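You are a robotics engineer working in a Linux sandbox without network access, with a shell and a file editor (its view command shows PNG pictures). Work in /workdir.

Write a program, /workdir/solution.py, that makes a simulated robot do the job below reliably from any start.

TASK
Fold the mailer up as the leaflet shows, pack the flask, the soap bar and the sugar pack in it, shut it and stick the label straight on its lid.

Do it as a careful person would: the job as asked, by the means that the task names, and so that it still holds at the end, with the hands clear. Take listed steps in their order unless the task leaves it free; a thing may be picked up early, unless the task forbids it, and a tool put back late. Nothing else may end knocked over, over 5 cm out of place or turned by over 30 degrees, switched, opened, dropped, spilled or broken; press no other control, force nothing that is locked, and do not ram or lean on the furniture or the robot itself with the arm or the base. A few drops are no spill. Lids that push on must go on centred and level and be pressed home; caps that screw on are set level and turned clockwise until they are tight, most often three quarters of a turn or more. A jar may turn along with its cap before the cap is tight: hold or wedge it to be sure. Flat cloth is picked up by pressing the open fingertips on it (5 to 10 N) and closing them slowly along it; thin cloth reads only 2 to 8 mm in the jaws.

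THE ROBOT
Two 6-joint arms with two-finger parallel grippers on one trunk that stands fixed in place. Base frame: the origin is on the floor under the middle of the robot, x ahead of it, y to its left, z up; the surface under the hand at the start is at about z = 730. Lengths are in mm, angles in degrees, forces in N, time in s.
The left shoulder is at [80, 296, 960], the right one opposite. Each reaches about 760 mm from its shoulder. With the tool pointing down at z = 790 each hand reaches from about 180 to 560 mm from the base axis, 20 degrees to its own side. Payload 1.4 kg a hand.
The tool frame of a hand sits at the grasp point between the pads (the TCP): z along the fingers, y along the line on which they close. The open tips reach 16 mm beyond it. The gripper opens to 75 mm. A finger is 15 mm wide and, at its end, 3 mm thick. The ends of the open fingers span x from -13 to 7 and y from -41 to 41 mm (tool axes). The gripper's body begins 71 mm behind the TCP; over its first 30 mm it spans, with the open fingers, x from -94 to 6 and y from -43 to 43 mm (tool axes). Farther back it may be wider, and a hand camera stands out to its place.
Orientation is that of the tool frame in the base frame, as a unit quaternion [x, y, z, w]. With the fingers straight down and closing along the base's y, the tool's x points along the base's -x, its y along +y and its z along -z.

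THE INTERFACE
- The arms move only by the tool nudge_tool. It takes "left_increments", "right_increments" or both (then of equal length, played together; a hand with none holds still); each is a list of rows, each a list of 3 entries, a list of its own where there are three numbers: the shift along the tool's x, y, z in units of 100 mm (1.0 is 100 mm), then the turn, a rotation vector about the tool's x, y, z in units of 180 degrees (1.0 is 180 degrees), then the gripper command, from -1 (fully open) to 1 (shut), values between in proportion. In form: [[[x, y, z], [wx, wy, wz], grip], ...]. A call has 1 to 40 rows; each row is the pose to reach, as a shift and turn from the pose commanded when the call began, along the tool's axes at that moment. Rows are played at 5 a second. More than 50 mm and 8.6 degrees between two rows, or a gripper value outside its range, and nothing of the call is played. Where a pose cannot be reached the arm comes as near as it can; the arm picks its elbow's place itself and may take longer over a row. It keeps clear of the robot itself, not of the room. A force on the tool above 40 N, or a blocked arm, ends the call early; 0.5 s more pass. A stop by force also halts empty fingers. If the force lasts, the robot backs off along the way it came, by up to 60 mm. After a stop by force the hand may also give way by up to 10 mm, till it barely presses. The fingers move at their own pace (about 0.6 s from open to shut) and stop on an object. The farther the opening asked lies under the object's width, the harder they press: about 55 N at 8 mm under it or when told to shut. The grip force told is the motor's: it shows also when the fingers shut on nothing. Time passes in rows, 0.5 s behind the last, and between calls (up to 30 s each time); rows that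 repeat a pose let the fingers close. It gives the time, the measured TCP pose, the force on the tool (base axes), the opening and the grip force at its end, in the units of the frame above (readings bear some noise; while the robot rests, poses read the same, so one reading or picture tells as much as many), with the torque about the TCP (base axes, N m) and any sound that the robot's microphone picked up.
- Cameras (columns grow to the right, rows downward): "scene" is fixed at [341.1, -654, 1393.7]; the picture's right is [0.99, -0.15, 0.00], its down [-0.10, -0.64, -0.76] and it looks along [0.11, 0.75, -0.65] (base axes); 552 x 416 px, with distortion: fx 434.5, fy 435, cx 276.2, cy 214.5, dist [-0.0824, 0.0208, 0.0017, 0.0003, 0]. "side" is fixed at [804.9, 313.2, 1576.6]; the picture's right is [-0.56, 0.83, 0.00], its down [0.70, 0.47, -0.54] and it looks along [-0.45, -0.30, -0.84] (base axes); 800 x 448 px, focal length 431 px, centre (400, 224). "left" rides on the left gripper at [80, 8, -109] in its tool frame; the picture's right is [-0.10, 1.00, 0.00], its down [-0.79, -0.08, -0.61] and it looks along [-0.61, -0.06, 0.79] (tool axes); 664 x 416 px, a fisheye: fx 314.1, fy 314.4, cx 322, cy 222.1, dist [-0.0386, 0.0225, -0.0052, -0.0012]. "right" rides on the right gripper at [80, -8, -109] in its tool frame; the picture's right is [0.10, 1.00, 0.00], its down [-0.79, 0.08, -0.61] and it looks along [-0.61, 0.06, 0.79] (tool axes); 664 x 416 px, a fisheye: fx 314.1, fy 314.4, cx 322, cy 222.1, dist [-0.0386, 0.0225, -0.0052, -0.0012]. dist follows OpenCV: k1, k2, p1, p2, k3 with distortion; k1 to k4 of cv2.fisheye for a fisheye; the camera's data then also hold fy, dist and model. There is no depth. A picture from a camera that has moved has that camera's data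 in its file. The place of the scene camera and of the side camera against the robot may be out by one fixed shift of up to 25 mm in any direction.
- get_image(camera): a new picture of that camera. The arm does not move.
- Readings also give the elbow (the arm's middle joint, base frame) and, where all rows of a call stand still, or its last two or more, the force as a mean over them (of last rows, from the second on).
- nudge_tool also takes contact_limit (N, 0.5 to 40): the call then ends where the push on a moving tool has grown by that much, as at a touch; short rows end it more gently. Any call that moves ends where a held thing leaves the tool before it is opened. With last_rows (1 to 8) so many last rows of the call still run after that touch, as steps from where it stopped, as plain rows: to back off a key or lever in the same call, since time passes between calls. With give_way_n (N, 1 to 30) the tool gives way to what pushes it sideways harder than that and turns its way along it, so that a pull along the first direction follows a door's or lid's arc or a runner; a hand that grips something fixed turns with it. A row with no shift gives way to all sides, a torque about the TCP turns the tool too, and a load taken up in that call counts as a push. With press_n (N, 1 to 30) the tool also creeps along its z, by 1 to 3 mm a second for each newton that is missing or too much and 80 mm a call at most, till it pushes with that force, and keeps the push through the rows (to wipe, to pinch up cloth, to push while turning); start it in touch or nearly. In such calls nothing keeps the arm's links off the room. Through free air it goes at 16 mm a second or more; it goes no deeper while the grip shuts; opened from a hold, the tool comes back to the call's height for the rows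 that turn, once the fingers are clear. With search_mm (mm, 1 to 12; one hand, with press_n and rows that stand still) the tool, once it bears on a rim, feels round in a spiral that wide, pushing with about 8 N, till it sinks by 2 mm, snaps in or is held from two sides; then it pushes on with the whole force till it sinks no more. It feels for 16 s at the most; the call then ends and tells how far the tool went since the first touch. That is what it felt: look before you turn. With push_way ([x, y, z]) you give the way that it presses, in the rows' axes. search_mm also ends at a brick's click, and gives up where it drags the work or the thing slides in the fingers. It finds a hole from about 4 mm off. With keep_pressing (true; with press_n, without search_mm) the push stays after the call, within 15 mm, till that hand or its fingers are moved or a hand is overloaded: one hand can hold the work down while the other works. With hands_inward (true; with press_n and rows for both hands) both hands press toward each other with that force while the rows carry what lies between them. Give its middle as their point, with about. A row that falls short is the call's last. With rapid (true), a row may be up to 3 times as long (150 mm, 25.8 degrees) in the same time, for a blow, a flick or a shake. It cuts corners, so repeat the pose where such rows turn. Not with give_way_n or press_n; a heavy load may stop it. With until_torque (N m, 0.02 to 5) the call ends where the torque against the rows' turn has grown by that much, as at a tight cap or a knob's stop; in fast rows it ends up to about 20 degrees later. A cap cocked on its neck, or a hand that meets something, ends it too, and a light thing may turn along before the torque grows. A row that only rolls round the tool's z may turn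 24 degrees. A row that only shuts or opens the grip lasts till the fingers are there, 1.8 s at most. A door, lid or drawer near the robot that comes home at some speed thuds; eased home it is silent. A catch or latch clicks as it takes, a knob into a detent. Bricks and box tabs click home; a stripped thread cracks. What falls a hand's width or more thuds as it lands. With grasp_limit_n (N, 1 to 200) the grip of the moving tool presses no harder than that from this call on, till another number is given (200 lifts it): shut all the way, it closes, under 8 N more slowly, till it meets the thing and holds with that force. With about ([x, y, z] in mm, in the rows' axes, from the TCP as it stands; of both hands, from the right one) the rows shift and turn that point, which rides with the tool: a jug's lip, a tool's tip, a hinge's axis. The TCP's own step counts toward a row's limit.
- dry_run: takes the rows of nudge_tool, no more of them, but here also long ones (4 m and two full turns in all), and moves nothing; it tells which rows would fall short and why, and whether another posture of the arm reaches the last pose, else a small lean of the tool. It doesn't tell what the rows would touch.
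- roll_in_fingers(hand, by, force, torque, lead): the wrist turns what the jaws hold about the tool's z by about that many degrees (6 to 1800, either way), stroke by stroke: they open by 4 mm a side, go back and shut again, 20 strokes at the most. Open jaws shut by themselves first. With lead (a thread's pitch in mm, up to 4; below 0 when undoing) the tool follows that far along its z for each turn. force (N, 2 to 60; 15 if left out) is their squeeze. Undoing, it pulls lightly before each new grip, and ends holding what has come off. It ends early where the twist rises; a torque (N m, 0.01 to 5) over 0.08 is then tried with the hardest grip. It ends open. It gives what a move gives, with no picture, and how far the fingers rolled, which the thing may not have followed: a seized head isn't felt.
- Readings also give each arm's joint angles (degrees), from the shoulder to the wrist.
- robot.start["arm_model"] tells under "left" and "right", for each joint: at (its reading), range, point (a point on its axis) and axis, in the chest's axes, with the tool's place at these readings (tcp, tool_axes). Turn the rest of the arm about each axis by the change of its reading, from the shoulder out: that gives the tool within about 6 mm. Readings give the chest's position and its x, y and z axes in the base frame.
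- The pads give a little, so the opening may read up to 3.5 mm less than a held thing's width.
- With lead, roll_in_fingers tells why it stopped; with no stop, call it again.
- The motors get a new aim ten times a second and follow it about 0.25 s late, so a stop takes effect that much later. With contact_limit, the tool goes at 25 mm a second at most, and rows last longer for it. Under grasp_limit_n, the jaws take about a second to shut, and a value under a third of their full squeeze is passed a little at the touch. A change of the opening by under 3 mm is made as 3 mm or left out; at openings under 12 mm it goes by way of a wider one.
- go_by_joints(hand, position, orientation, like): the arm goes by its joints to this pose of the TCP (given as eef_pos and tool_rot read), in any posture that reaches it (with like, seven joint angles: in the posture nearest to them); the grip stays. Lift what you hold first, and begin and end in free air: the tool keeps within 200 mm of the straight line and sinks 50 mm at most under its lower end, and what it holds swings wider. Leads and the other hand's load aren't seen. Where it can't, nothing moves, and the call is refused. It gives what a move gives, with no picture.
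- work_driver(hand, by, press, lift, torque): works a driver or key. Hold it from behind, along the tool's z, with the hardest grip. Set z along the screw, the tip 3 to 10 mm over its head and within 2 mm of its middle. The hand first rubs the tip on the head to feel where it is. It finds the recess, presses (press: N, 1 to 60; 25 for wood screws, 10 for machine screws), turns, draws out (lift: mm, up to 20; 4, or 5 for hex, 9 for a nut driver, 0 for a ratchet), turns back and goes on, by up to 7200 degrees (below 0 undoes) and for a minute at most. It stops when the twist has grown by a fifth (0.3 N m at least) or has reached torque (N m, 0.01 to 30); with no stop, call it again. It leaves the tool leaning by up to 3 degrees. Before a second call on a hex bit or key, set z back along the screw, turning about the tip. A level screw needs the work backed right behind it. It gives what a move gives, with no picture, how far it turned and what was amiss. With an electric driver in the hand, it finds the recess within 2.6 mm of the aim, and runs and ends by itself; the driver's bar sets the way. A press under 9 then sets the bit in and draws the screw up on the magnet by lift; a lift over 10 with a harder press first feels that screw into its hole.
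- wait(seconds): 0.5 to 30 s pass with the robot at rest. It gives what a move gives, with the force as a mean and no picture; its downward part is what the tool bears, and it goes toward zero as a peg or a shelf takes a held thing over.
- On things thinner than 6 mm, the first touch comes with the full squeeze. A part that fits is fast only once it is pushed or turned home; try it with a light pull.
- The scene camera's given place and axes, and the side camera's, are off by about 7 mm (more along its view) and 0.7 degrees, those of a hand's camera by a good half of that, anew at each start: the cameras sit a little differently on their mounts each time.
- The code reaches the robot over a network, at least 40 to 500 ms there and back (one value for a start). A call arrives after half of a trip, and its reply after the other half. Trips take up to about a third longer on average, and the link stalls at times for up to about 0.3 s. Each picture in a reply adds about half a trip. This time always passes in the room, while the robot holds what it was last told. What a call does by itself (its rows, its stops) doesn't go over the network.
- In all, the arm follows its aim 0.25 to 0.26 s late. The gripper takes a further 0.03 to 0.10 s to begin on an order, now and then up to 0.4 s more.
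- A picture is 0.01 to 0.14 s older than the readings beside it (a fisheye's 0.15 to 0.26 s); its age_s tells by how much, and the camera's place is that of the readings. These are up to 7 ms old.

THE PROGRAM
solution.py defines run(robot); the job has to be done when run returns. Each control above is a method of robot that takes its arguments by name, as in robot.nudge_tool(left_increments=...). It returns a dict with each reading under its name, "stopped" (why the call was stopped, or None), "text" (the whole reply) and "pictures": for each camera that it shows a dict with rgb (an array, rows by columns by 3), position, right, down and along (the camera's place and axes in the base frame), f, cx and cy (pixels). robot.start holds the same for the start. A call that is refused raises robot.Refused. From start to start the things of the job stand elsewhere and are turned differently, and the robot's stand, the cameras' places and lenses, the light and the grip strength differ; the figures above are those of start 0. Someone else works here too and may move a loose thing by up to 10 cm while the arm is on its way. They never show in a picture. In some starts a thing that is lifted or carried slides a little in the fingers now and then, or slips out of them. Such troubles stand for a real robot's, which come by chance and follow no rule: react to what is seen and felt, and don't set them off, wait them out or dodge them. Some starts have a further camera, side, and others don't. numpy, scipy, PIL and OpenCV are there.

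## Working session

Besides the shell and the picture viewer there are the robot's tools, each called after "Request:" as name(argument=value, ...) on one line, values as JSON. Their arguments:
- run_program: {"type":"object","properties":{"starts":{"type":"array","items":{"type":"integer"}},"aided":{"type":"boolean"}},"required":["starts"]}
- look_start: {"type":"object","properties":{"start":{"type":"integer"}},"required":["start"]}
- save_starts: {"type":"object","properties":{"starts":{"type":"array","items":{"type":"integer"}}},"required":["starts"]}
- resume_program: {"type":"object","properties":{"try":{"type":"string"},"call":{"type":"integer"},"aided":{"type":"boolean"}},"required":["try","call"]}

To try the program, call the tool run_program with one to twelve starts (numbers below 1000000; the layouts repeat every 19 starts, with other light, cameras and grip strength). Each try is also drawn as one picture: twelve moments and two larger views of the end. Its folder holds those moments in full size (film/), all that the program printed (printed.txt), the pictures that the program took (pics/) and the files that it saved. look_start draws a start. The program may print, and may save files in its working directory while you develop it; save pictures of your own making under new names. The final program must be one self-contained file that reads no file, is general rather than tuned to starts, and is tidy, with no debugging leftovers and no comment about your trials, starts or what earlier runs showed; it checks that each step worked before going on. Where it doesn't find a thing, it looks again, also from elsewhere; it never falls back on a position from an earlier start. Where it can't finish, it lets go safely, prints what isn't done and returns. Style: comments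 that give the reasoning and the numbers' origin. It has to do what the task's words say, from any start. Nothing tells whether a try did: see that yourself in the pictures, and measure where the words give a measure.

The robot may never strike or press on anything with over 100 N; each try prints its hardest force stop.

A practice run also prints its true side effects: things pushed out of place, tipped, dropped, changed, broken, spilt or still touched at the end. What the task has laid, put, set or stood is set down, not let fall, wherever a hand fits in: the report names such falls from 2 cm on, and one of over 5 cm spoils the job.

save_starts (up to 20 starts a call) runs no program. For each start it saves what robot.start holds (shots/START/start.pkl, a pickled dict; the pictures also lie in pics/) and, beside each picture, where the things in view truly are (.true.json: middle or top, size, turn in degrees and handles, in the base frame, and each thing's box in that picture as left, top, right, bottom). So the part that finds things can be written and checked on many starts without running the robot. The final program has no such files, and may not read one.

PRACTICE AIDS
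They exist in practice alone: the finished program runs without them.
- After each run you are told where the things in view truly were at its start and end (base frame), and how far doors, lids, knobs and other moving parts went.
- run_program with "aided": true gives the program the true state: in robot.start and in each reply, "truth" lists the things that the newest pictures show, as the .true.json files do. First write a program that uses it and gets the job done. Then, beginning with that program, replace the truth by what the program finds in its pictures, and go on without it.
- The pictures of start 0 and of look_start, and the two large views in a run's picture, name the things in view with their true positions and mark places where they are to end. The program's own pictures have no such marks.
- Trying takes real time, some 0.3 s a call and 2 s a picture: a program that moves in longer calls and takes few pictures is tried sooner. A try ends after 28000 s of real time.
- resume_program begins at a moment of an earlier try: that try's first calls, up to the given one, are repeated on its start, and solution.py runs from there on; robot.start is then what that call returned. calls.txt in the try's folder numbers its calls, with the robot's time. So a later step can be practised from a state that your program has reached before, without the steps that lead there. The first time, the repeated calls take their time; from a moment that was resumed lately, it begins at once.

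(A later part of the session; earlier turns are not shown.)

```bash
cd /workdir && sed -n 139,460p src/fold.py
```

```text
    def pinch_pose(self, name, spot, heading, flip, angles=None):
        """The pads on this spot of a panel, with the fingers pointing along this heading in the flat blank.
        Flip (1 or -1) picks the side of the camera."""
        P = panel_poses(self.tracker.M, {**self.tracker.angles, **(angles or {})})[name]
        y, z = np.array([0, 0, flip]), np.array([cos(heading), sin(heading), 0])
        return P @ pose([*spot, CARD / 2], np.array([np.cross(y, z), y, z]).T) @ pose([0, 0, -8])

    def pinch(self, hand, place, opening=40, force=55, back=65, aside=0, push=None):
        """Close the jaws on card at the pose that place() gives once the hand has had a look.
        For card that leans, they come in this far aside, along the mailer's X."""
        self.approach(hand, lambda: place() @ pose([0, 0, -back]), opening)
        T = place()
        self.creep(hand, pose(aside * self.tracker.M[:3, 0]) @ T, -50 * T[:3, 2])
        if push is not None:
            self.go(hand, T, push=push / 3)
        self.go(hand, T, opening=[0], grasp_limit_n=force, speed=10, hold=4, push=push)
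        self.check_hold(hand)

    def check_hold(self, hand):
        self.check(self.arms[hand].width > 1, f'the {hand} hand has no hold on the card')

    def let_go(self, hand, opening=35, back=65, up=0):
        T = self.here(hand)
        if self.arms[hand].push.any():
            self.go(hand, T)
        self.go(hand, T, opening=[opening], speed=10)
        self.go(hand, pose(up * UP) @ T @ pose([0, 0, -back]))

    def hold_front(self, holders, places, move=np.eye(4), card_then=None, pitches=(34, 26, 18)):
        """Hold the front wall, and by it the mailer, with one of these hands, so far towards its own end.
        The hold has to fit after the given move as well. Returns the hand."""
        def place(hand, X, pitch):
            s = SIDES[hand]
            return self.pinch_pose('front', (s * X, -104), 90 + s * pitch, -s, {'front': max(self.tracker.angles['front'], 83)})

        def rating(*option):
            T = place(*option)
            return self.rate(option[0], [(T, 40), (T @ pose([0, 0, -65]), 40), (move @ T, 20)], cards=[card, card, card_then])

        card = self.card()
        option = self.choose([(hand, X, pitch) for pitch in pitches for hand in holders for X in places], rating, 'the front wall')
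        self.park(other(option[0]))
        self.pinch(option[0], lambda: place(*option))
        return option[0]

    def set_front(self):
        """Turn the front wall in a pinch till its ears meet the side panels. It then stays at 82 degrees or more;
        at less, its ears would later hold the top strips up."""
        def swing(angle):
            A, B = [panel_poses(self.tracker.M, {'front': front})['front'] for front in (max(self.tracker.angles['front'], 83), angle)]
            return B @ inv(A)

        hand = self.hold_front(HANDS, (-25, 5, -55, 35), swing(145), self.card({'front': 145}))
        path = [swing(angle) @ self.here(hand) for angle in (85, 100, 115, 130, 145)]
        self.go(hand, *path, speed=8, push=-4 * UP)
        self.dwell()
        self.check_hold(hand)
        self.go(hand, *path[-2::-1], speed=8)
        self.let_go(hand)
        self.look(hand, moved=8, changed={'front': 84}, spread=2)

    def hold_ear(self, move):
        """Hold the blank by a back ear that stands, in a way that fits after the move as well. Returns the hand."""
        card = self.card()

        def place(hand, side, slant, flip):
            s = SIDES[side]
            return self.pinch_pose(side + ' back ear', (s * 136, 86), 90 + s * (90 + slant), flip * s)

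        def rating(*option):
            T = place(*option)
            return self.rate(option[0], [(A @ T @ pose([0, 0, -back]), 40) for A in (np.eye(4), move) for back in (0, 65)],
                             cards=[card, card, None, None])

        options = [(hand, side, slant, flip) for flip in (1, -1) for slant in (0, -25, 25) for side in HANDS
                   for hand in (side, other(side)) if self.tracker.angles[side + ' back ear'] > 70]
        if not options:
            raise Failure('the flat blank offers no hold')
        option = self.choose(options, rating, 'a back ear')
        self.park(other(option[0]))
        self.pinch(option[0], lambda: place(*option))
        return option[0]

    def fold_front_ear(self, side):
        """The shut fingers sweep the ear round. The wall is held, or it would tip inwards and jam the ear on the floor."""
        name, s = side + ' front ear', SIDES[side]

        def path(bearing, pitch, lean):
            R = rot('x', -lean) @ upright(-90 + s * bearing, pitch)
            return [self.against(name, {name: angle}, (s * 136, -98), R) for angle in (-25, 0, 25, 50, 75, 100, 125, 155, 185)]

        def rating(*option):
            poses = path(*option)
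            return self.rate(side, [(T, 0) for T in poses[::2] + [pose(45 * UP) @ poses[0]]], self.posture(other(side)))

        option = self.choose([(bearing, pitch, lean) for lean in (0, 10) for pitch in (30, 15) for bearing in (90, 60, 120, 30)],
                             rating, f'the {name}')
        self.approach(side, lambda: pose(45 * UP) @ path(*option)[0], 0)
        poses = path(*option)
        self.go(side, poses[0], hold=0)
        self.go(side, *poses[1:], speed=8, hold=15)
        self.go(side, *poses[-2:1:-1], pose(50 * UP) @ poses[2], speed=12)
        self.look(side, moved=3, changed={name: sprung(173)}, spread=3)

    def swing_side(self, side, opening, start, *stops):
        """Pinch a side's inner wall and lead the side through these stops: the pads' distance from the flat blank's middle,
        and the angles of outer wall, top strip and inner wall. Start gives the first one from the angles at rest.
        Tells whether the hand has got to all of them; the card can stand up like a strut and hold it off."""
        s = SIDES[side]

        def place(pitch, X, *angles):
            return self.pinch_pose(side + ' inner', (s * X, 0), 90 + s * (90 - pitch), s, side_angles(side, angles))

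        def first():
            return start(*[self.tracker.angles[name] for name in side_angles(side, range(3))])

        def rating(pitch):
            T = place(pitch, *first())
            keys = [(T @ pose([0, 0, -80]), opening), (T, opening)] + [(place(pitch, *stop), 3) for stop in stops]
            return self.rate(side, keys, self.posture(other(side)))

        pitch, = self.choose([(10,), (18,), (25,), (0,), (34,)], rating, f'the {side} side')
        self.pinch(side, lambda: place(pitch, *first()), opening, 200, 80)
        if self.arms[side].width > 10:      # the wall stands across the jaws; from further back, a finger lays it flat
            T = self.here(side)
            self.go(side, *[T @ pose([0, 0, -back]) for back in (8, 8, 0, 0)], opening=[40, 12, 8, 0], speed=8, hold=4)
        self.check(self.arms[side].width < 10, f'the jaws do not close on the {side} side')
        last, missed = first(), 0
        for stop in stops:
            try:
                if stop[2] > 90 and self.arms[side].width > 4.5:
                    # A fingertip is wedged under the outer wall. It is set down beside it, or it would snap out and strike the table.
                    last = *stop[:2], 86, 0
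                    self.go(side, self.here(side))
                    self.go(side, place(pitch, *last), opening=14, speed=4)
                    self.go(side, place(pitch, *last), push=-6 * UP)
                    self.go(side, place(pitch, *last), opening=[0], speed=4, push=-8 * UP, hold=4)
                self.go(side, *[place(pitch, *row) for row in np.linspace(last, stop, 6)[1:]], speed=8, hold=8,
                        push=-8 * UP if stop[1] < 10 else None)
            except Stopped:                 # the pads are pressed on the table here, which the robot may take for a collision
                self.anchor(side)
            last, missed = stop, max(missed, gap(self.arms[side].true_pose(), place(pitch, *stop))[0])
            if stop[2] > 90:
                self.dwell()
        self.let_go(side, min(opening, 44), 80)
        return missed < 25

    def raise_side(self, side):
        """Swing a side up once, so that a finger can get under it."""
        self.swing_side(side, 36, lambda *rest: (210, *rest), (210, 95, 0, 5), (210, 45, 0, 10))
        self.look(side, moved=4, changed=side_angles(side, (37, 0, 38)), spread=3, otherwise=side_angles(side, (0, 0, 65)))

    def break_top(self, side):
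        """Break the crease of the narrow top strip, which else stays straight while the soft one beside it takes the bend,
        and the tabs miss their slots. The pads cover the inner wall, the strip and 6 mm more; the table backs the outer wall."""
        broken = self.swing_side(side, 56, lambda outer, top, inner: (168, outer, top + 0.55 * inner, 0),
                                 (170, 3, 66, 0), (170, 4, 114, 0), (171, 62, 50, 0), (171, 35, 60, 0))
        self.look(side, moved=4, changed=side_angles(side, (25, 64, 19) if broken else (53, 7, 16)), spread=3)

    def raise_back(self, holder, site):
        """Swing the back wall up by its standing ears. A wrist turns through only half of the way, and the lid's
        weight would tip the blank if it were let go, so the hands take turns. The holder stays.
        The blank moves on to its site as the rising lid makes room."""
        for hand, start, end in ((other(holder), 0, 52), (holder, 46, 89)):
            s, name = SIDES[hand], hand + ' back ear'

            def place(slant, ear, angle):
                return self.pinch_pose(name, (s * 138, 86), 90 + s * (90 + slant), s, {name: ear, 'back': angle})

            def rating(slant, ear):
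                first, last = place(slant, ear, start), site @ inv(self.tracker.M) @ place(slant, ear, end)
                return self.rate(hand, [(first @ pose([0, 0, -65]), 30), (first, 30), (last, 3)],
                                 self.posture(other(hand)), [self.card(), self.card(), self.card({'back': end}, site)])

            grip = self.choose([(start + more, ear) for ear in (90, 86) for more in (0, -5, 5, -10)], rating, f'the {name}', -1)
            self.pinch(hand, lambda: place(*grip, self.tracker.angles['back']), 36, aside=s * 45 * cos(self.tracker.angles[name]))
            if hand == holder:
                self.let_go(other(hand), 25, 45, 25)
            M, now = self.tracker.M, self.tracker.angles['back']
            self.go(hand, *[between(M, site, t ** 2) @ inv(M) @ place(*grip, now + t * (end - now)) for t in np.linspace(0, 1, 7)[1:]],
                    speed=8, push=-2 * UP)
            self.tracker.put(site)
            self.look('scene', moved=10, changed={'back': end - 1, name: grip[1]}, spread=1.5)

    def side_pose(self, side, Y, Z, pitch):
        """The jaws astride the box's side, with their tips at this place."""
        return self.at([SIDES[side] * 100, Y, Z], upright(-90, pitch))

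    def hold_back_ear(self, side):
        """Take over the back wall by this ear. The fingertips stand on the floor and keep the box from sliding."""
        def rating(pitch):
            T = self.side_pose(side, 16, 6, pitch)
            return self.rate(side, [(T @ pose([0, 0, -90]), 36), (T, 36)], self.posture(other(side)), [self.card()] * 2)

        pitch, = self.choose([(35,), (30,), (25,)], rating, f'the {side} back ear', -1)
        self.pinch(side, lambda: self.side_pose(side, 16, 6, pitch), 36, back=90, aside=-6 * SIDES[side], push=-10 * UP)
        self.let_go(other(side), 30, 40, 40)

    def hold_side(self, side):
        """Hold the box down by a side that is rolled."""
        def rating(*option):
            T = self.side_pose(side, *option)
            return self.rate(side, [(T @ pose([0, 0, -65]), 36), (T, 36, TIP)], cards=[self.card()] * 2)

        option = self.choose([(5, 25, 30), (-5, 25, 20), (10, 30, 35)], rating, f'the rolled {side} side')
        self.park(other(side))
        self.pinch(side, lambda: self.side_pose(side, *option), 36)

    def draw_down(self, side, Y):
        """Take an ear's end higher up and push it down to the floor, which draws its wall upright."""
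        (pitch,), _ = self.best([(35,), (30,), (25,), (20,), (15,)], lambda pitch: self.rate(
            side, [(self.side_pose(side, Y, 19, pitch), 26, TIP)], self.posture(other(side)), [self.card()]))
        self.go(side, self.arms[side].true_pose())
        self.go(side, self.here(side), self.side_pose(side, Y, 26, pitch), opening=[26, 26], speed=8)
        self.go(side, self.here(side), opening=[0], speed=10, grasp_limit_n=25, hold=4)
        self.go(side, self.side_pose(side, Y, 19, pitch), push=-16 * UP, hold=6)

    # ------------------------------------------------------------ rolling a side

    # The two fingertips' way, as distance from the box's middle and height. The leading one stays on the middle of the
    # inner wall, leads it over the ears and folds it down; the other gets under the outer wall and pushes it upright.
    # They rise a little at the end, which keeps the tabs from jamming on the floor short of their slots.
    ROLL = (((183, 59), (215, 13)), ((128, 60), (160, 14)), ((118.5, 67.5), (146, 28)), ((108, 77), (134, 40)), ((87, 85), (117, 46)),
            ((71, 82), (101, 44)), ((61, 64), (102, 34)), ((66, 37), (106, 28)), ((85, 30), (106, 29)), ((99.9, 35), (100, 35)))

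    def roll_path(self, side, pitch, Y):
        s, keys = SIDES[side], []
        for lead, trail in self.ROLL:
            across = np.subtract(trail, lead)
            lean = 90 - np.degrees(np.arctan2(across[0], -across[1]))
            X, Z = lead + across / 2
            keys.append((self.at([s * X, Y, Z], upright(-90, pitch, -s * lean)), float(np.linalg.norm(across))))
        return keys

    def roll(self, side):
        def rating(*option):
            keys = self.roll_path(side, *option)
            return self.rate(side, [keys[k] for k in (0, 1, 5, 7, 9)], self.posture(other(side)),
                             [None] * 3 + [self.card({side + ' outer': 90})] * 2)

        option = self.choose([(30, -5), (20, -20), (35, 5)], rating, f'the {side} side', -1)
        self.approach(side, lambda: self.roll_path(side, *option)[0][0] @ pose([0, 0, -25]), 75)
        for T, opening in self.roll_path(side, *option):
            self.go(side, T, opening=[opening], speed=6, grasp_limit_n=200, hold=2 if opening > 5 else 5)
        for lower in (10, 18):
            if self.arms[side].width > 11.5:
                self.go(side, pose(-lower * UP) @ T, pose((12 - lower) * UP) @ T, opening=[26, 0], speed=4, hold=5)
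        self.check(7.5 < self.arms[side].width < 13, f'the {side} inner wall has not come down')     # three layers of card
        self.tracker.loosen(2, side_angles(side, ROLLED), 1)

    def press_tabs(self, side, forces, clicks):
        """Push down, harder step by step, till so many tabs have clicked."""
        T = self.here(side)
        try:
            for force in forces:
                if self.clicks < clicks:
                    self.go(side, T, push=-force * UP, hold=5)
            self.go(side, self.arms[side].true_pose())
        except Stopped:     # the arm can push no harder in this posture
            self.anchor(side)

    def regrip(self, side, T, force):
        """Take a rolled side anew at T. The jaws open first, since a hard grip often stays when less is asked."""
        self.go(side, self.here(side), T, opening=[15, 15], speed=5)
        self.go(side, T, opening=0, grasp_limit_n=force, hold=7)

    def seat(self, side, T, clicks):
        """Hold a rolled side so loosely that the pads slide, at a push as great as their grip, and drag its tabs down."""
        for grip in (12, 8):
            if self.clicks < clicks:
                self.regrip(side, T, grip)
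                self.press_tabs(side, grip + np.array([-2, 3, 7, 11]), clicks)

    def press_home(self, side, X, clicks):
        """Press on a rolled side's ridge with the shut fingers, so far from the box's middle."""
        def place(lean, bearing, Z=66):
            return self.at([SIDES[side] * X, -4, Z], rot('x', lean) @ upright(bearing))

        def rating(*option):
            return self.rate(side, [(place(*option), 0, TIP), (place(*option, 110), 0)], self.posture(other(side)), [self.card()] * 2)

        option = self.choose([(lean, bearing + turn) for turn in (0, 30, -30) for lean in (8, 15, -8, -15) for bearing in (0, 180)],
                             rating, f'the {side} ridge')
        self.approach(side, lambda: place(*option, 110), 0)
        self.creep(side, place(*option), 36 * UP)
        self.press_tabs(side, (8, 12, 16, 20, 25), clicks)
        self.go(side, place(*option, 110))

    def close_side(self, side, clicks):
        """Roll a side while the other hand holds the box, till so many tabs have clicked. An ear whose wall leans out by over
        6 degrees holds the top strip up; a holder that has the other side's ears then draws both walls upright."""
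        def stays():
            self.look(side, moved=4, changed=side_angles(side, ROLLED), spread=1, otherwise=side_angles(side, SPRUNG))
            return self.tracker.angles[side + ' outer'] > 75

        holder = other(side)
        for _ in range(6):
            try:
                self.go(holder, self.here(holder), push=-10 * UP)
                self.roll(side)
                T = self.here(side)
                self.seat(side, T, clicks)
                if self.clicks < clicks and self.tracker.angles[holder + ' outer'] < 75:
                    self.regrip(side, T, 30)        # clamps the ears meanwhile
                    for Y in (-16, 20):
                        self.draw_down(holder, Y)
                    self.seat(side, T, clicks)
            except Failure as trouble:
                print(f'Trouble with rolling the {side} side: {trouble}')
                self.anchor(side)
            self.let_go(side, 30, 40, 45)
            for X in (97, 93, 101):
                if self.clicks < clicks and stays():
                    self.press_home(side, X, clicks)
            if self.clicks >= clicks:
                self.tracker.fix({**side_angles(side, ROLLED), 'front': 89, 'back': 89})
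                return self.park(side)
        raise Failure(f'the tabs of the {side} side do not click home')

    # ------------------------------------------------------------ the lid

    def lid_pose(self, spot, heading, flip, ahead=0):
```

```bash
cd /workdir && cat src/job.py
```

```text
# ---------------------------------------------------------------- the job

def descend(cost, starts):
    """Go downhill on a grid from the best of the starts; returns the cost and the point that is reached.
    cost(point, limit) need not count beyond the limit."""
    best, least, tried = None, np.inf, set()

    def improves(point):
        nonlocal best, least
        value = least if point in tried else cost(point, least)
        tried.add(point)
        if value >= least:
            return False
        best, least = point, value
        return True

    for start in starts:
        improves(start)
    ways = sorted(np.array(list(np.ndindex(3, 3, 3))) - 1, key=np.linalg.norm)
    for size in (4, 2, 1):
        # Steps along one axis come first; slanting ones only where much is still amiss.
        while any(improves(tuple(best + size * way)) for way in ways if np.abs(way).sum() == 1 or least > 0.7):
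            pass
    return least, best


class Job(Packer):
    """The stages of the job. Each first brings the mailer to a site, then does what is still to do, and checks it."""

    SET = {'front': 76, 'tuck': 55, 'left wing': 88, 'right wing': 88, 'lid': 72}       # from these angles on a crease stays as it is

    def lacks(self, crease, least=None):
        return self.tracker.angles[crease] < (least or self.SET.get(crease, np.inf))

    def require(self, crease, least=None):
        self.check(not self.lacks(crease, least), f'the {crease} panel stands at only {self.tracker.angles[crease]:.0f} degrees')

    def find_things(self):
        self.survey(list(LOOKS))
        self.aside = max(self.aside, *[abs(self.things[name].T[1, 3]) + 70 for name in ITEMS])
        self.find_leaflet()
        self.locate('label')

    def raise_panel(self, site, name, least, peak):
        if self.lacks(name, least):
            self.shift(site)
            self.fold_flat(name, least, peak)

    def raise_first_ear(self):
        """Till an ear stands there is no hold to move the blank by, so the one comes first that lies better."""
        def ease(name):
            return self.best(self.prise_options(name), lambda *option: self.rate_prise(name, 178, card, *option))[1]

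        self.clear_way([self.tracker.M])
        card = self.card()
        self.fold_flat(max([side + ' back ear' for side in HANDS], key=ease), 90, 178)

    def straighten_front(self, site):
        self.shift(site)
        self.set_front()
        self.require('front')

    def crease_end(self, site, side):
        self.shift(site)
        holder = self.hold_front([other(side)], [72], pitches=[34])       # more upright, it is in the other hand's way
        for _ in range(2):
            if self.lacks(side + ' front ear', 85):
                self.fold_front_ear(side)
        self.require(side + ' front ear', 80)
        if self.lacks(side + ' outer', 15):
            self.raise_side(side)
        self.require(side + ' outer', 15)
        for _ in range(2):
            if self.lacks(side + ' top', 30):
                self.break_top(side)
        self.require(side + ' top', 30)
        self.let_go(holder)

    def fold_body(self, site):
        """Raise the back wall, which does not stand by itself, and roll the left side over the ears."""
        if self.lacks('left outer', 75):
            self.clear_way([site])
            # While the lid lies flat, the leaflet may keep the blank short of its site.
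            self.shift(max((pose([-back, 0, 0]) @ site for back in range(0, 100, 5)), key=lambda M: min(self.clearance(M), 8)))
            self.park('left')
            self.raise_back('left', site)
            self.require('back', 78)
        if self.clicks < 2:
            self.hold_back_ear('right')
            self.close_side('left', 2)
            self.let_go('right', 30, 40, 50)
            self.look('right', moved=4, changed={'right outer': 18, 'right inner': 25}, spread=5)

    def fold_right_side(self, site):
        if self.clicks < 4:
            self.shift(site)
            self.hold_side('left')
            self.close_side('right', 4)
            self.let_go('left', 30)
        for hand in HANDS:
            self.park(hand)
        self.look('scene', moved=3, changed={'lid': 0}, spread=2)

    def load(self, site, name):
        if name in self.things:
            self.shift(site)
            self.pack(name)

    def gather(self, site):
        self.shift(site)
        for name in 2 * ITEMS[:2]:      # the second round checks the first
            self.draw_in(name)

    def fold_flaps(self, site):
        self.shift(site)
        if self.lacks('tuck') or self.lacks('right wing'):
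            self.hold_lid('left')
            if self.lacks('tuck', 35):
                self.turn_tuck('right')
            if self.lacks('tuck'):
                self.fold_tuck('right')
            if self.lacks('right wing'):
                self.fold_wing('right', give=3)
            self.let_go('left', 35, 85)
        self.require('tuck')
        self.require('right wing')

    def fold_left_wing(self, site):
        if self.lacks('left wing'):
            self.shift(site)
            self.hold_front(['right'], [45, 60])
            self.go('right', self.here('right'), push=-6 * UP)
            self.fold_wing('left', give=6)      # with two flaps folded there is no hold on the lid itself
            self.let_go('right')
        self.require('left wing')

    def close(self, site):
        if self.lacks('lid', 30):
            self.shift(site)
            self.park('right')
            self.shut('left', self.NIP + self.SHUT)
        elif self.lacks('lid'):
            self.back_up('right')
            self.shut('left', self.SHUT_ANEW)
        elif self.lacks('lid', 85):
            self.shut('left', ())
        self.require('lid', 85)
        self.tracker.fix(self.tracker.loose)
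        self.choose_label_grip()        # the shut box cannot be shifted, so its site has to suit the label too

    def put_label_on(self):
        if not self.held:
            self.take_label()
        _, hand, grip = self.held
        self.lay_label(hand, grip)
        self.find_label(hand)

    def stick_label(self):
        hand = nearer(self.tracker.M)
        self.press_label(self.find_label(hand))
        askew = wrap(2 * yaw(inv(self.find_label(hand)) @ self.tracker.M)) / 2      # its two ends look much alike
        self.check(abs(askew) < 10, f'the label lies {askew:.0f} degrees askew')

    # ------------------------------------------------------------ choosing the site

    def best_site(self, stage, *args):
        """The mailer's pose at which a stage has room, found by rehearsing it. Moving it or an item costs a little too."""
        def site(step):
            return pose(M[:3, 3] + [10 * step[0], 10 * step[1], 0], rot('z', yaw(M) + 3 * step[2]))

        def cost(step, limit):
            area = self.work_area([site(step)])
            items = sum(np.clip(1 - self.things[name].distance(area).min() / 35, 0, 0.3) for name in ITEMS if name in self.things)
            rehearsal = Rehearsal(self, limit)
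            rehearsal.want = 0.4 * items + 0.1 * any(step) + 0.012 * np.linalg.norm(step) + (site(step)[1, 3] / 250) ** 4
            with contextlib.suppress(Outdone):
                getattr(rehearsal, stage)(site(step), *args)
            return rehearsal.want

        def seeds(turn, *places):
            return [tuple(np.rint([(x - M[0, 3]) / 10, (y - M[1, 3]) / 10, wrap(turn - yaw(M)) / 3]).astype(int))
                    for x in (360, 330, 300) for y in places or (0, M[1, 3], 90, -90)]

        # The arms work best square to the mailer, with its middle about 360 mm ahead. On a crowded table the search begins anew.
        M, found = self.tracker.M, []
        for starts in (seeds(-90) + [(0, 0, 0)], seeds(-90, 180, -180), seeds(-90), seeds(-62), seeds(-118)):
            found.append(descend(cost, starts))
            if min(found)[0] < min(0.8 * len(found), 2):
                break
        return site(min(found)[1])

    # ------------------------------------------------------------ from stage to stage

    def withdraw(self):
        """Set down a carried item, let go of the card and take both hands away."""
        for hand, arm in self.arms.items():
            if arm.adrift:
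                self.anchor(hand)
            if len(arm.load):
                self.put_back()
            if self.spare(self.posture(hand), card=self.card()) < 0:
                with contextlib.suppress(Failure):
                    for wider, back in ((24, 12), (12, 70)):        # card that springs open may jam the jaws a second time
                        self.let_go(hand, min(arm.width + wider, 75), back)
        for hand in HANDS:
            self.park(hand)

    def review(self):
        """After a mishap, look at the mailer from both sides. Till a side is locked, the back wall sinks when it is let go."""
        sunk = {'back': 38, **side_angles('left', SPRUNG)} if self.clicks < 2 and not self.lacks('back', 45) else None
        for hand, otherwise in zip(HANDS, (sunk, None)):
            doubtful = {name: angle for name, angle in self.tracker.loose.items() if self.lacks(name)}
            self.peer(hand, self.tracker.M[:3, 3], 300, (30, 45))
            self.look(hand, 'scene', moved=15, changed=doubtful, spread=5, otherwise=otherwise)

    def perform(self, stage, *args):
        if stage in AT_A_SITE:
            args = self.best_site(stage, *args), *args
        getattr(self, stage)(*args)

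    def attempt(self, what, stage, *args):
        """Do a stage; after a failure get clear, look again and take it up anew. Tells whether it is done."""
        for again in range(6):
            self.margin = Job.margin + 10 * min(again, 2)
            try:
                if again:
                    self.withdraw()
                    if self.things:
                        self.review()
                self.perform(stage, *args)
                return True
            except (Failure, self.robot.Refused) as trouble:
                print(f'Trouble with {what}: {trouble}')
        return False


class Outdone(Exception):
    """A better site is known than the one that is being rehearsed."""


class Rehearsal(Job):
    """Goes through a stage on the model alone, and adds up how short of room its steps are."""

    def __init__(self, job, limit):
        self.arms, self.tracker, self.clicks = copy.deepcopy((job.arms, job.tracker, job.clicks))
        self.things = {name: thing for name, thing in job.things.items() if name not in ITEMS}
        self.hands = {name: nearer(thing.T) for name, thing in job.things.items()}
        self.want, self.limit = 0, limit

    def note(self, score):
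        self.want += max(0.55 - score, 0) ** 2 + 6 * max(-0.1 - score, 0)
        if self.want > self.limit:
            raise Outdone

    def choose(self, options, rating, what, least=None):
        option, score = self.best(options, rating)
        self.note(score)
        return option

    def go(self, hand, *path, opening=None, push=None, point=TIP, **_):
        arm = self.arms[hand]
        arm.goal = arm.q = arm.solve(path[-1], 1)
        arm.told = arm.goal if push is None else arm.goal + arm.give(arm.goal, push, point)
        if opening is not None:
            arm.opening = arm.width = np.ravel(opening)[-1]
        self.note(0.45 + min(self.spare(self.posture(hand), touching=True) / 15, arm.leeway(arm.goal) / 10))

    def travel(self, hand, T, opening=None):
        self.go(hand, T, opening=opening)

    def creep(self, hand, T, back):
        self.go(hand, T)

    def look(self, *names, changed=None, **_):
        self.tracker.loosen(0, changed or {})

    def check(self, condition, trouble):
        pass

    def dwell(self):
        pass

    def clear_way(self, sites):
        pass

    def sweep(self, site):
        return [site]

    def shift(self, site):
        self.note(self.clearance(site) / 6 - 0.8)
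        super().shift(site)
        self.tracker.put(site)

    def press_tabs(self, side, forces, clicks):
        self.go(side, self.here(side), push=-0.85 * max(forces) * UP)

    def draw_down(self, side, Y):
        pass

    def press_home(self, side, X, clicks):
        super().press_home(side, X, clicks)
        self.clicks = clicks

    def fold_flat(self, name, least, peak):
        for rest in (0, least - 12):
            self.look(changed={name: rest})
            self.prise(name, peak)

    def find_in_box(self, hand, name):
        return self.BERTHS[name][0]

    def load(self, site, name):
        self.shift(site)
        self.choose(self.GRIPS, lambda *grip: self.rate_berth(self.hands[name], name, *grip), name)


STAGES = (('finding the mailer', 'find_mailer'),
          ('finding the goods and the label', 'find_things'),
          ('creasing a back ear', 'raise_first_ear'),
          *[(f'creasing the {side} back ear', 'raise_panel', side + ' back ear', 90, 178) for side in HANDS],
          *[(f'creasing the {side} inner wall', 'raise_panel', side + ' inner', 60, 118) for side in HANDS],
          ('raising the front wall', 'raise_panel', 'front', 70, 150),
          ('setting the front wall upright', 'straighten_front'),
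          *[(f'creasing the {side} end', 'crease_end', side) for side in HANDS],
          ('raising the back wall and rolling the left side', 'fold_body'),
          ('rolling the right side', 'fold_right_side'),
          *[(f'packing the {name}', 'load', name) for name in ITEMS],
          ('drawing the goods together', 'gather'),
          ('folding the tuck flap and the right wing', 'fold_flaps'),
          ('folding the left wing', 'fold_left_wing'),
          ('shutting the lid', 'close'),
          ('laying the label on the lid', 'put_label_on'),
          ('pressing the label down', 'stick_label'))
AT_A_SITE = ('raise_panel', 'straighten_front', 'crease_end', 'fold_body', 'fold_right_side', 'load', 'gather', 'fold_flaps',
             'fold_left_wing', 'close')


def run(robot):
    job, stages = Job(robot), list(STAGES)
    while stages and job.attempt(*stages[0]):
        del stages[0]
    try:
        job.withdraw()
    except (Failure, robot.Refused) as trouble:
        print(f'The hands may not be clear: {trouble}')
    print('Not done: ' + '; '.join(what for what, *_ in stages) if stages else 'Done.')
```

```bash
cd /workdir && ALL=1 python3 tools/calls.py 101:103 500 520 | cut -c1-230; python3 /tmp/cc.py 101:103 500 520 M back "left back ear" "right back ear" lid "left outer" "left inner" 2>&1 | cut -c1-200 | head -30
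```

```text
500 l -103,-69,98 w35 M328,37,-87 fr=83 lo=21 lbe=90 ro=21 rbe=98 lt=58 lfe=98 ri=9 rt=60 li=14 rfe=98
501 l -334,18,226 w35
502 r 99,86,99 w36
504 r 96,85,85 w36
505 r 95,87,60 w36
506 r 96,85,31 w36
507 r 101,86,31 w2 M327,39,-87 rbe=90
508 r 99,54,39 w2 M368,35,-86 ba=50
510 l -79,39,108 w35
515 l -85,41,95 w35
516 l -83,42,71 w35
517 l -84,43,69 w35
518 l -85,36,33 w0 lbe=88
519 l -86,36,33 w24 lbe=83
520 l -83,39,52 w24
500 l nu 6 tip [-103  -69   98] told [-99 -65 105] w35 g0 F [-1 -2 -3] q [ 30 -12 152  14  67 -55]  [0]
501 l nu 17 tip [-334   18  226] told [-337   20  226] w35 g0 F [-6 -1 -2] q [-11  13  93  76  92 -15]  [0]
502 r nu 13 tip [99 86 99] told [101  87  94] w36 g0 F [-10  -5   0] q [32 50 64 65 90 30]  [0]
503 get_image right
504 r nu 1 tip [96 86 85] told [92 81 71] w36 g0 F [1 0 2] q [32 51 65 63 90 30]  [0]
505 r nu 7 tip [95 88 60] told [96 83 46] w36 g0 F [ 0 -1  2] q [32 52 68 58 90 30]  [0]
506 r nu 7 tip [96 85 31] told [96 79 17] w36 g0 F [0 0 2] q [32 55 71 54 90 30]  [0]
507 r nu 8 tip [99 86 31] told [101  88  36] w2 g52 F [7 5 0] q [32 55 71 54 90 30]  [0]
508 r nu 20 tip [102  96  39] told [115  86  20] w2 g51 F [0 0 9] q [ 43  31 130 -25 120  29]  [50]
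509 get_image scene
510 l nu 12 tip [-95  46 108] told [-93  54 103] w35 g0 F [-6  3  0] q [27 38 82 58 92 20]  [50]
511 get_image left
512 get_image scene
513 get_image left
514 get_image right
515 l nu 1 tip [-102   48   95] told [-109   49   82] w35 g0 F [-1 -1  2] q [26 38 84 55 92 20]  [50]
516 l nu 7 tip [-100   50   71] told [-101   47   58] w35 g0 F [0 0 3] q [26 41 87 50 92 20]  [51]
517 l nu 7 tip [-101   51   69] told [-107   46   25] w35 g0 F [-4  2 19] q [26 41 87 50 92 20]  [51]
518 l nu 8 tip [-102   44   33] told [-98  44  31] w0 g35 F [-1  2  1] q [27 46 88 47 92 20]  [51]
519 l nu 5 tip [-102   44   33] told [-97  54  42] w24 g0 F [-1  1 -1] q [27 46 88 47 92 20]  [51]
520 l nu 3 tip [-100   48   52] told [-95  55  66] w24 g0 F [-1  1 -4] q [27 43 88 48 92 20]  [51]
```

```bash
cd /workdir && python3 tools/ovl.py 101:103 511 512 513 514 >/dev/null; grep -c "look l 0\|look r 0" runs/09[6-9]_start*/log.txt runs/101_start*/log.txt | grep -v ":0"; python3 /tmp/sl.py 101_start103 | grep "look l\b\|look l " | cut -c1-100 | tail -32
```

```text
runs/096_start24/log.txt:1
runs/096_start45/log.txt:1
runs/096_start49/log.txt:3
runs/098_start38/log.txt:1
runs/098_start42/log.txt:2
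runs/098_start47/log.txt:2
runs/098_start50/log.txt:1
runs/098_start54/log.txt:2
runs/098_start68/log.txt:1
runs/098_start75/log.txt:1
runs/099_start100/log.txt:1
runs/099_start108/log.txt:1
runs/099_start42/log.txt:1
runs/101_start101/log.txt:8
runs/101_start102/log.txt:1
runs/101_start103/log.txt:11
runs/101_start114/log.txt:4
runs/101_start96/log.txt:2
[154] look l 238 rbe~33 M[247, 3, 732] -100 t0
[167] look l 220 rbe~82 M[247, 8, 732] -100 t0
[180] look l 240 rbe~98 M[247, 6, 732] -100 t0
[229] look l 244 li~22 M[299, 2, 732] -106 t0
[241] look l 243 off[-1 11 3] li~37 M[298, -1, 732] -105 t0
[254] look l 216 li~64 WRONG li78/84 M[299, 8, 732] -107 t0
[269] look l 218 WRONG li79/84 M[299, 8, 732] -107 t0
[340] look l 158 fr~22 M[316, 8, 732] -60 t0 fw=15
[352] look l 158 fr~34 M[316, 7, 732] -60 t0 fw=34
[354] look l 169 off[-3 13 3] M[316, 7, 732] -60 t0 fw=34
[365] look l 143 fr~79 M[319, 11, 732] -60 t0 fw=68
[378] look l 157 fr~84 M[318, 11, 732] -60 t0 fw=73
[390] look l 185 fr~84 M[318, 9, 732] -60 t0 fw=84
[414] look l 269 lfe~99 M[319, 7, 732] -84 t0 fw=83
[425] look l 256 lo~37 lt~0 li~38 M[319, 9, 732] -84 t0 fw=83
[443] look l 252 lo~25 lt~64 li~19 WRONG lt64/58 li5/14 M[317, 7, 732] -84 t0 fw=83
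[511] look l 0 M[368, 35] -86 t0 fw=83
[541] look l 156 off[-2 15 2] WRONG ba12/23 lt64/58 ri-6/9 li-1/14 M[359, 37, 743] -88 t11 fw=83
[561] look l 0 M[365, 35] -88 t0 fw=75
[604] look l 0 M[355, 37, 745] -90 t13 fw=75
[630] look l 152 WRONG rbe90/96 lt64/58 ri-9/9 li-2/14 M[354, 18] -86 t0 fw=81
[655] look l 0 WRONG lbe86/79 ro22/6 rbe90/96 lt64/55 ri-9/9 li-1/14 rfe101/80 M[375, 22] -82 t0 fw=
[660] look l 0 M[375, 22] -82 t0 fw=80
[685] look l 97 off[-4 16 3] lo~90 lt~80 li~99 lfe~90 WRONG lbe92/98 ro17/10 rbe91/96 lt48/18 ri-8/9
[686] look l 99 lo~90 lt~80 li~99 lfe~90 WRONG lbe92/98 ro16/10 lt48/18 ri-8/9 li66/58 rfe101/82 M[3
[687] look l 114 lo~90 lt~80 li~99 lfe~90 WRONG lbe92/98 lt48/18 ri-8/9 li66/58 rfe101/82 M[380, 17]
[690] look l 0 M[380, 17] -84 t0 fw=79
[698] look l 0 lo~90 lt~80 li~99 lfe~90 WRONG ba88/36 lbe92/98 lt48/18 ri-8/9 li66/58 rfe101/82 M[37
[725] look l 167 WRONG lo49/56 lt48/18 ri1/9 rt64/59 li71/58 rfe97/84 M[371, 2, 732] -78 t0 fw=79
[745] look l 0 M[388, 9] -85 t0 fw=81
[782] look l 0 WRONG lo30/52 lt48/19 ri2/9 rt64/59 li70/60 rfe93/84 M[387, 7] -85 t0 fw=81
[833] look l 0 M[392, 32] -84 t0 fw=82
```

View /workdir/v/a.png

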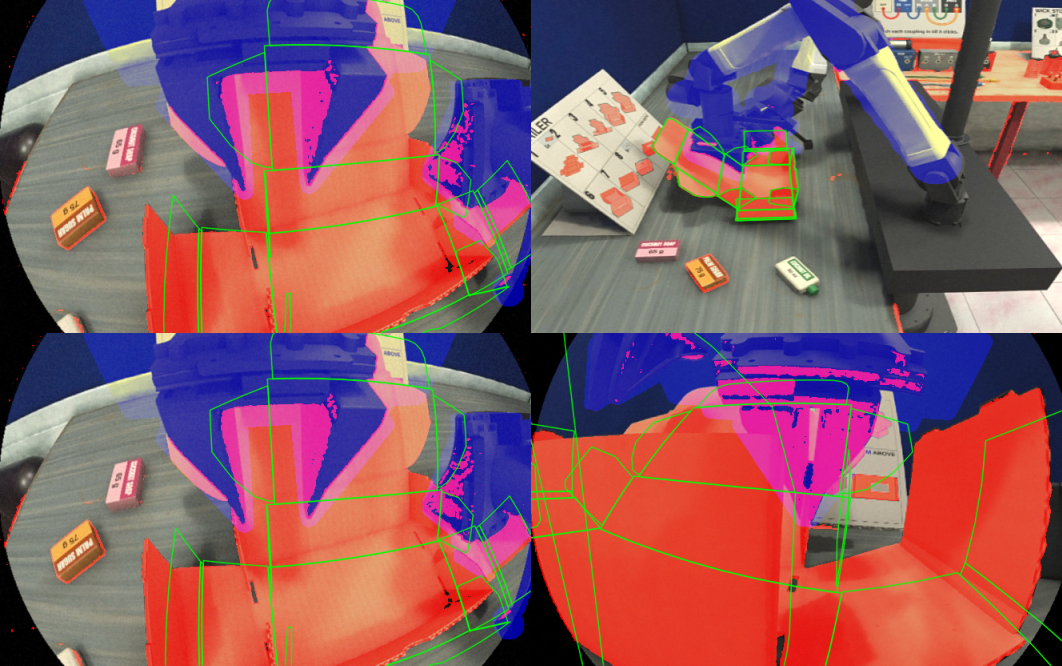

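```bash
cd /workdir && cat src/track.py
```

```text
# ---------------------------------------------------------------- following the mailer in pictures

def profiles(image, uv, normals, offsets):
    """Image values along a line through each pixel."""
    grid = (uv[:, None] + normals[:, None] * offsets[None, :, None]).astype(np.float32)
    return cv2.remap(image, grid[..., 0], grid[..., 1], cv2.INTER_LINEAR, borderMode=cv2.BORDER_REPLICATE)


CARD_COLOUR = np.array([190, 161, 117], np.float32)      # lit card, after white balance


def white_balance(picture, pts):
    """The gains that give the card its known colour; it is expected at most of these points."""
    uv, ok = picture.project(pts)
    colours = cv2.blur(picture.rgb, (3, 3))[uv[ok, 1].astype(int), uv[ok, 0].astype(int)] + 1.0
    warmth = np.log(colours[:, 0] / colours[:, 2])
    # Whatever the cast, card is this warm; table and hands are 0.4 colder than the card.
    colours = colours[(warmth > 0.2) & (warmth < 0.75) & (colours[:, 1] > 50)]
    if len(colours) < 20:
        return np.ones(3, np.float32)
    return np.float32(CARD_COLOUR / np.median(colours[colours[:, 1] >= np.median(colours[:, 1])], 0))


def is_card(colour):
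    red, green, blue = np.moveaxis(colour + 3.0, -1, 0)
    return (red > 1.28 * blue) & (red < 2.5 * blue) & (green > 1.08 * blue) & (red > 1.05 * green) & (red < 1.5 * green)


def card_votes(picture):
    """1 where the picture shows card, 0 where an arm is in the way, and else -1."""
    return np.float32(np.where(is_card(cv2.blur(picture.colour, (3, 3))), 1.0, picture.covered - 1.0))


def silhouette(picture, M, angles):
    """The pixels that the mailer covers."""
    poses = panel_poses(M, angles)
    rims = [apply(poses[name], RIMS[name]) for name in PANELS]
    mask = np.zeros(picture.rgb.shape[:2], np.uint8)
    uv = np.int32(picture.project(np.vstack(rims))[0] * 8)
    for line in np.split(uv, np.cumsum([len(rim) for rim in rims])[:-1]):
        cv2.fillPoly(mask, [line], 1, shift=3)
    return mask


class Tracker:
    """A Kalman filter over the arms' errors, the fixed cameras' errors and the mailer's state."""
    SURE = 0.01     # the spread of what pictures are not to change

    def __init__(self, arms):
        self.arms = arms
        spreads = {'left': ARM_SPREAD, 'right': ARM_SPREAD,
                   'scene': [14, 14, 16, 0.7, 0.7, 0.7], 'mailer': [100, 100, *[self.SURE] * 3, 20, *[self.SURE] * len(CREASES)]}
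        ends = np.cumsum([len(s) for s in spreads.values()])
        self.block = {name: np.arange(end - len(s), end) for (name, s), end in zip(spreads.items(), ends)}
        self.x = np.zeros(ends[-1])
        self.P = np.diag(np.concatenate(list(spreads.values())) ** 2)

    @staticmethod
    def unpack(y):
        M = pose([y[0], y[1], TABLE + y[2]], rot('z', y[5]) @ from_rotvec(np.radians([y[3], y[4], 0])))
        return M, dict(zip(CREASES, y[6:]))

    @property
    def M(self):
        return self.unpack(self.x[self.block['mailer']])[0]

    @property
    def angles(self):
        return self.unpack(self.x[self.block['mailer']])[1]

    def expect(self, index, value, spread):
        """Forget what was known of one number of the state."""
        self.P[index, :] = self.P[:, index] = 0
        self.P[index, index] = spread ** 2
        self.x[index] = value

    def put(self, M):
        """The mailer has been moved to this pose."""
        self.x[self.block['mailer'][[0, 1, 5]]] = *M[:2, 3], yaw(M)

    def loosen(self, moved, changed, spread=3):
        """The mailer may have moved by about so many mm, and these creases are now expected at these angles, give or take the spread."""
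        mailer = self.block['mailer']
        self.P[mailer[[0, 1, 5]], mailer[[0, 1, 5]]] += np.array([moved, moved, moved / 2]) ** 2
        for crease, angle in changed.items():
            # A top strip is too narrow for its angle to be seen; it is known by feel.
            self.expect(mailer[6 + CREASES.index(crease)], angle, self.SURE if 'top' in crease else spread)

    def fix(self, angles):
        self.loosen(0, angles, self.SURE)

    @property
    def loose(self):
        """The angles of the creases that have been folded and are not yet locked."""
        spreads = np.sqrt(np.diag(self.P))[self.block['mailer'][6:]]
        return {name: angle for (name, angle), spread in zip(self.angles.items(), spreads) if spread > 2 * self.SURE}

    def camera(self, picture):
        """The camera's expected pose, and how it changes with the state."""
        name, block = picture.name, self.block[picture.name]
        H = np.zeros((6, len(self.x)))
        if name in HANDS:
            def place(errors):
                return self.arms[name].camera(picture.q, picture.way, errors)
        else:
            def place(errors):
                return picture.given @ twist(errors)
        C = place(self.x[block])
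        for i, step in zip(block, np.eye(len(block)) * 0.01):
            H[:, i] = untwist(inv(C) @ place(self.x[block] + step)) / 0.01
        return C, H

    def edge_points(self, y, C, chosen, height):
        """Border points in the camera's frame; y holds the camera's correction and the mailer's state."""
        poses = np.array(list(panel_poses(*self.unpack(y[6:])).values()))
        T = (inv(C @ twist(y[:6])) @ poses)[EDGE_PANEL[chosen]]
        return np.einsum('nij,nj->ni', T[:, :3], np.c_[EDGE_AT[chosen], height, np.ones(len(chosen))])

    def outline(self, y, C, picture):
        """The border points that should stand against something other than card."""
        poses = panel_poses(*self.unpack(y[6:]))
        T = np.array(list(poses.values()))[EDGE_PANEL]
        camera = C @ twist(y[:6])
        eye = camera[:3, 3]
        above = np.einsum('ni,ni->n', eye - T[:, :3, 3], T[:, :3, 2]) > CARD / 2
        height = np.where(above, CARD, 0)
        pts = np.einsum('nij,nj->ni', T[:, :3], np.c_[EDGE_AT, height, np.ones(len(T))])
        out = np.einsum('nij,nj->ni', T[:, :3, :2], EDGE_OUT)
        uv, ok = picture.project(pts, camera)
        along = unit(picture.project(pts + np.cross(out, T[:, :3, 2]), camera)[0] - uv)
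        normal = np.c_[along[:, 1], -along[:, 0]]
        normal *= np.sign(np.einsum('ni,ni->n', picture.project(pts + out, camera)[0] - uv, normal))[:, None]
        reach = np.linalg.norm(pts - eye, axis=1)
        ok &= first_hit(poses, eye, pts - out * 0.5)[0] > reach - 6
        ok &= first_hit(poses, eye, eye + picture.rays(uv + 2.5 * normal) @ camera[:3, :3].T)[1] < 0
        ok &= ~profiles(picture.covered, uv, normal, np.array([-2.0, 2.0])).any(1)
        chosen = np.flatnonzero(ok)
        return chosen, height[chosen], uv[chosen], normal[chosen]

    @staticmethod
    def find_edges(picture, uv, normal, reach):
        """Offsets (px) along the normals to the nearest strong step from card to something else."""
        limit = np.ceil(reach.max()) + 3
        s = np.arange(-limit, limit + 0.1, 0.5)
        colour = profiles(picture.colour, uv, normal, s)
        red, blue = colour[..., 0], colour[..., 2]
        warmth = (red - blue) / (red + blue + 10)
        drop = -2 * gaussian_filter1d(red - 1.1 * blue, 1.5, axis=1, order=1)
        good = (np.roll(warmth, 5, 1) > 0.16) & (np.roll(warmth, -4, 1) < 0.14) & (np.abs(s) <= reach[:, None])
        good &= profiles(picture.covered, uv, normal, s) == 0
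        score = np.where(good, drop, 0) * np.exp(-0.5 * (s / reach[:, None]) ** 2)
        k = np.clip(score.argmax(1), 1, len(s) - 2)
        i = np.arange(len(k))
        a, b, c = drop[i, k - 1], drop[i, k], drop[i, k + 1]
        return s[k] + 0.5 * np.clip(0.5 * (a - c) / np.minimum(a - 2 * b + c, -1e-6), -1, 1), score[i, k] > 3

    def search(self, pictures, creases):
        """Turn these creases, and shift and turn the mailer unless it is held, till its silhouette best covers
        the card in the pictures. Tells whether that has changed anything."""
        held = any(arm.squeeze > 10 and 1 < arm.width < 20 for arm in self.arms.values())
        free = [6 + CREASES.index(name) for name in creases if name in self.loose] + ([] if held else [0, 1, 5])
        mailer = self.block['mailer']
        y0, y = self.x[mailer], self.x[mailer]
        doubt = np.diag(np.linalg.inv(self.P))[mailer] ** -0.5
        doubt[[0, 1, 5]] = np.hypot(doubt[[0, 1, 5]], (2, 2, 1))
        # A pixel counts by its width in mm, which makes an error of one pixel cost the same in every camera.
        votes = [card_votes(p) * np.float32(np.linalg.norm(p.T[:3, 3] - self.M[:3, 3]) / p.f[0]) for p in pictures]

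        def score(y):
            agreement = sum(np.vdot(vote, silhouette(p, *self.unpack(y))) for p, vote in zip(pictures, votes))
            return agreement - 60 * np.log1p(((y - y0) / doubt) ** 2).sum()

        for _ in range(8):
            before = y
            for k in sorted(free):
                steps = np.array([2, 4, 7, 11, 16, 24, 36, 54, 80]) / (2 if k == 5 else 1)
                trials = [y + step * np.eye(len(y))[k] for step in (*steps, *-steps)]
                y = max([y] + [trial for trial in trials if k < 6 or -8 < trial[k] < 150], key=score)
            if y is before:
                break
        self.x[mailer] = y
        self.P[mailer, mailer] += (y - y0) ** 2
        return np.abs(y - y0).max() > 2

    def update(self, pictures, creases=(), otherwise=None):
        """Take these pictures in, starting from what was expected or, if that fits better, from the other angles given
        or else from the result of a search. Returns how many edge points fit."""
        # Panels that stand get nudged by the hands, so they never become quite certain.
        for name, angle in self.loose.items():
            k = self.block['mailer'][6 + CREASES.index(name)]
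            self.P[k, k] += angle > 10 and self.P[k, k] < 6
        trials = [(copy.copy(self), [copy.copy(picture) for picture in pictures]) for _ in range(2)]
        for trial, _ in trials:
            trial.x, trial.P = self.x.copy(), self.P.copy()
        if otherwise:
            trials[1][0].loosen(0, otherwise, 4)
        elif not trials[1][0].search(pictures, creases):
            del trials[1]
        counts = [sum(map(trial.observe, copies)) for trial, copies in trials]
        # Between two given shapes the silhouette has a say too: 300 pixels weigh as much as an edge point.
        merits = [count + bool(otherwise) * sum(np.vdot(card_votes(p), silhouette(p, trial.M, trial.angles)) for p in copies) / 300
                  for count, (trial, copies) in zip(counts, trials)]
        best = int(merits[-1] > merits[0] + (0 if otherwise else 8))
        self.adopt(trials[best][0].x, trials[best][0].P)
        return counts[best]

    def adopt(self, x, P):
        self.x, self.P = x, (P + P.T) / 2
        for hand in HANDS:
            self.arms[hand].errors = x[self.block[hand]]

    def observe(self, picture):
        """Fit the model's edges to a picture and take the result into the state. Returns the points that fit."""
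        name = picture.name
        C, H = self.camera(picture)
        mailer = self.block['mailer']
        H = np.vstack([H, np.eye(len(self.x))[mailer]])
        y0 = np.r_[np.zeros(6), self.x[mailer]]
        prior = H @ self.P @ H.T
        if name in HANDS:
            prior[:6, :6] += np.diag([0.4] * 3 + [0.1] * 3) ** 2      # what the arm model leaves over
        firmness = np.linalg.inv(prior)
        y, spread = np.r_[untwist(inv(C) @ picture.T), y0[6:]], prior
        for shrink in (1, 0.6, 0.35, 0.2, 0.1, 0.05, 0.02, 0, 0):
            chosen, height, uv, normal = self.outline(y, C, picture)
            if len(chosen) < 10:
                return 0
            J = np.array([np.einsum('ni,ni->n', picture.pixels(self.edge_points(y + d, C, chosen, height))[0] - uv, normal)
                          for d in np.eye(len(y)) * 0.01]).T / 0.01
            doubt = np.sqrt(np.einsum('ni,ij,nj->n', J, prior, J))
            # An edge is found to within a pixel, and the model has it right to within half a millimetre.
            blur = np.maximum(1, 0.5 * picture.f[0] / np.linalg.norm(self.edge_points(y, C, chosen, height), axis=1))
            reach = 2 * np.maximum(shrink * np.minimum(doubt, 22), blur)
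            offset, found = self.find_edges(picture, uv, normal, reach)
            step = np.zeros(len(y))
            for _ in range(6):
                weight = found / (1 + ((offset - J @ step) / (reach / 4)) ** 2) / (reach / 2) ** 2
                spread = np.linalg.inv(J.T @ (J * weight[:, None]) + firmness)
                step = spread @ (J.T @ (weight * offset) - firmness @ (y - y0))
            y = y + step
        fitting = int(np.sum(found & (np.abs(offset - J @ step) < blur)))
        picture.T = C @ twist(y[:6])
        picture.fit = (fitting, len(chosen), (y - y0) @ firmness @ (y - y0), y[:6])
        if fitting < 0.3 * len(chosen):
            return 0
        gain = self.P @ H.T @ firmness
        self.adopt(self.x + gain @ (y - y0), self.P - gain @ (prior - spread) @ gain.T)
        return fitting
```

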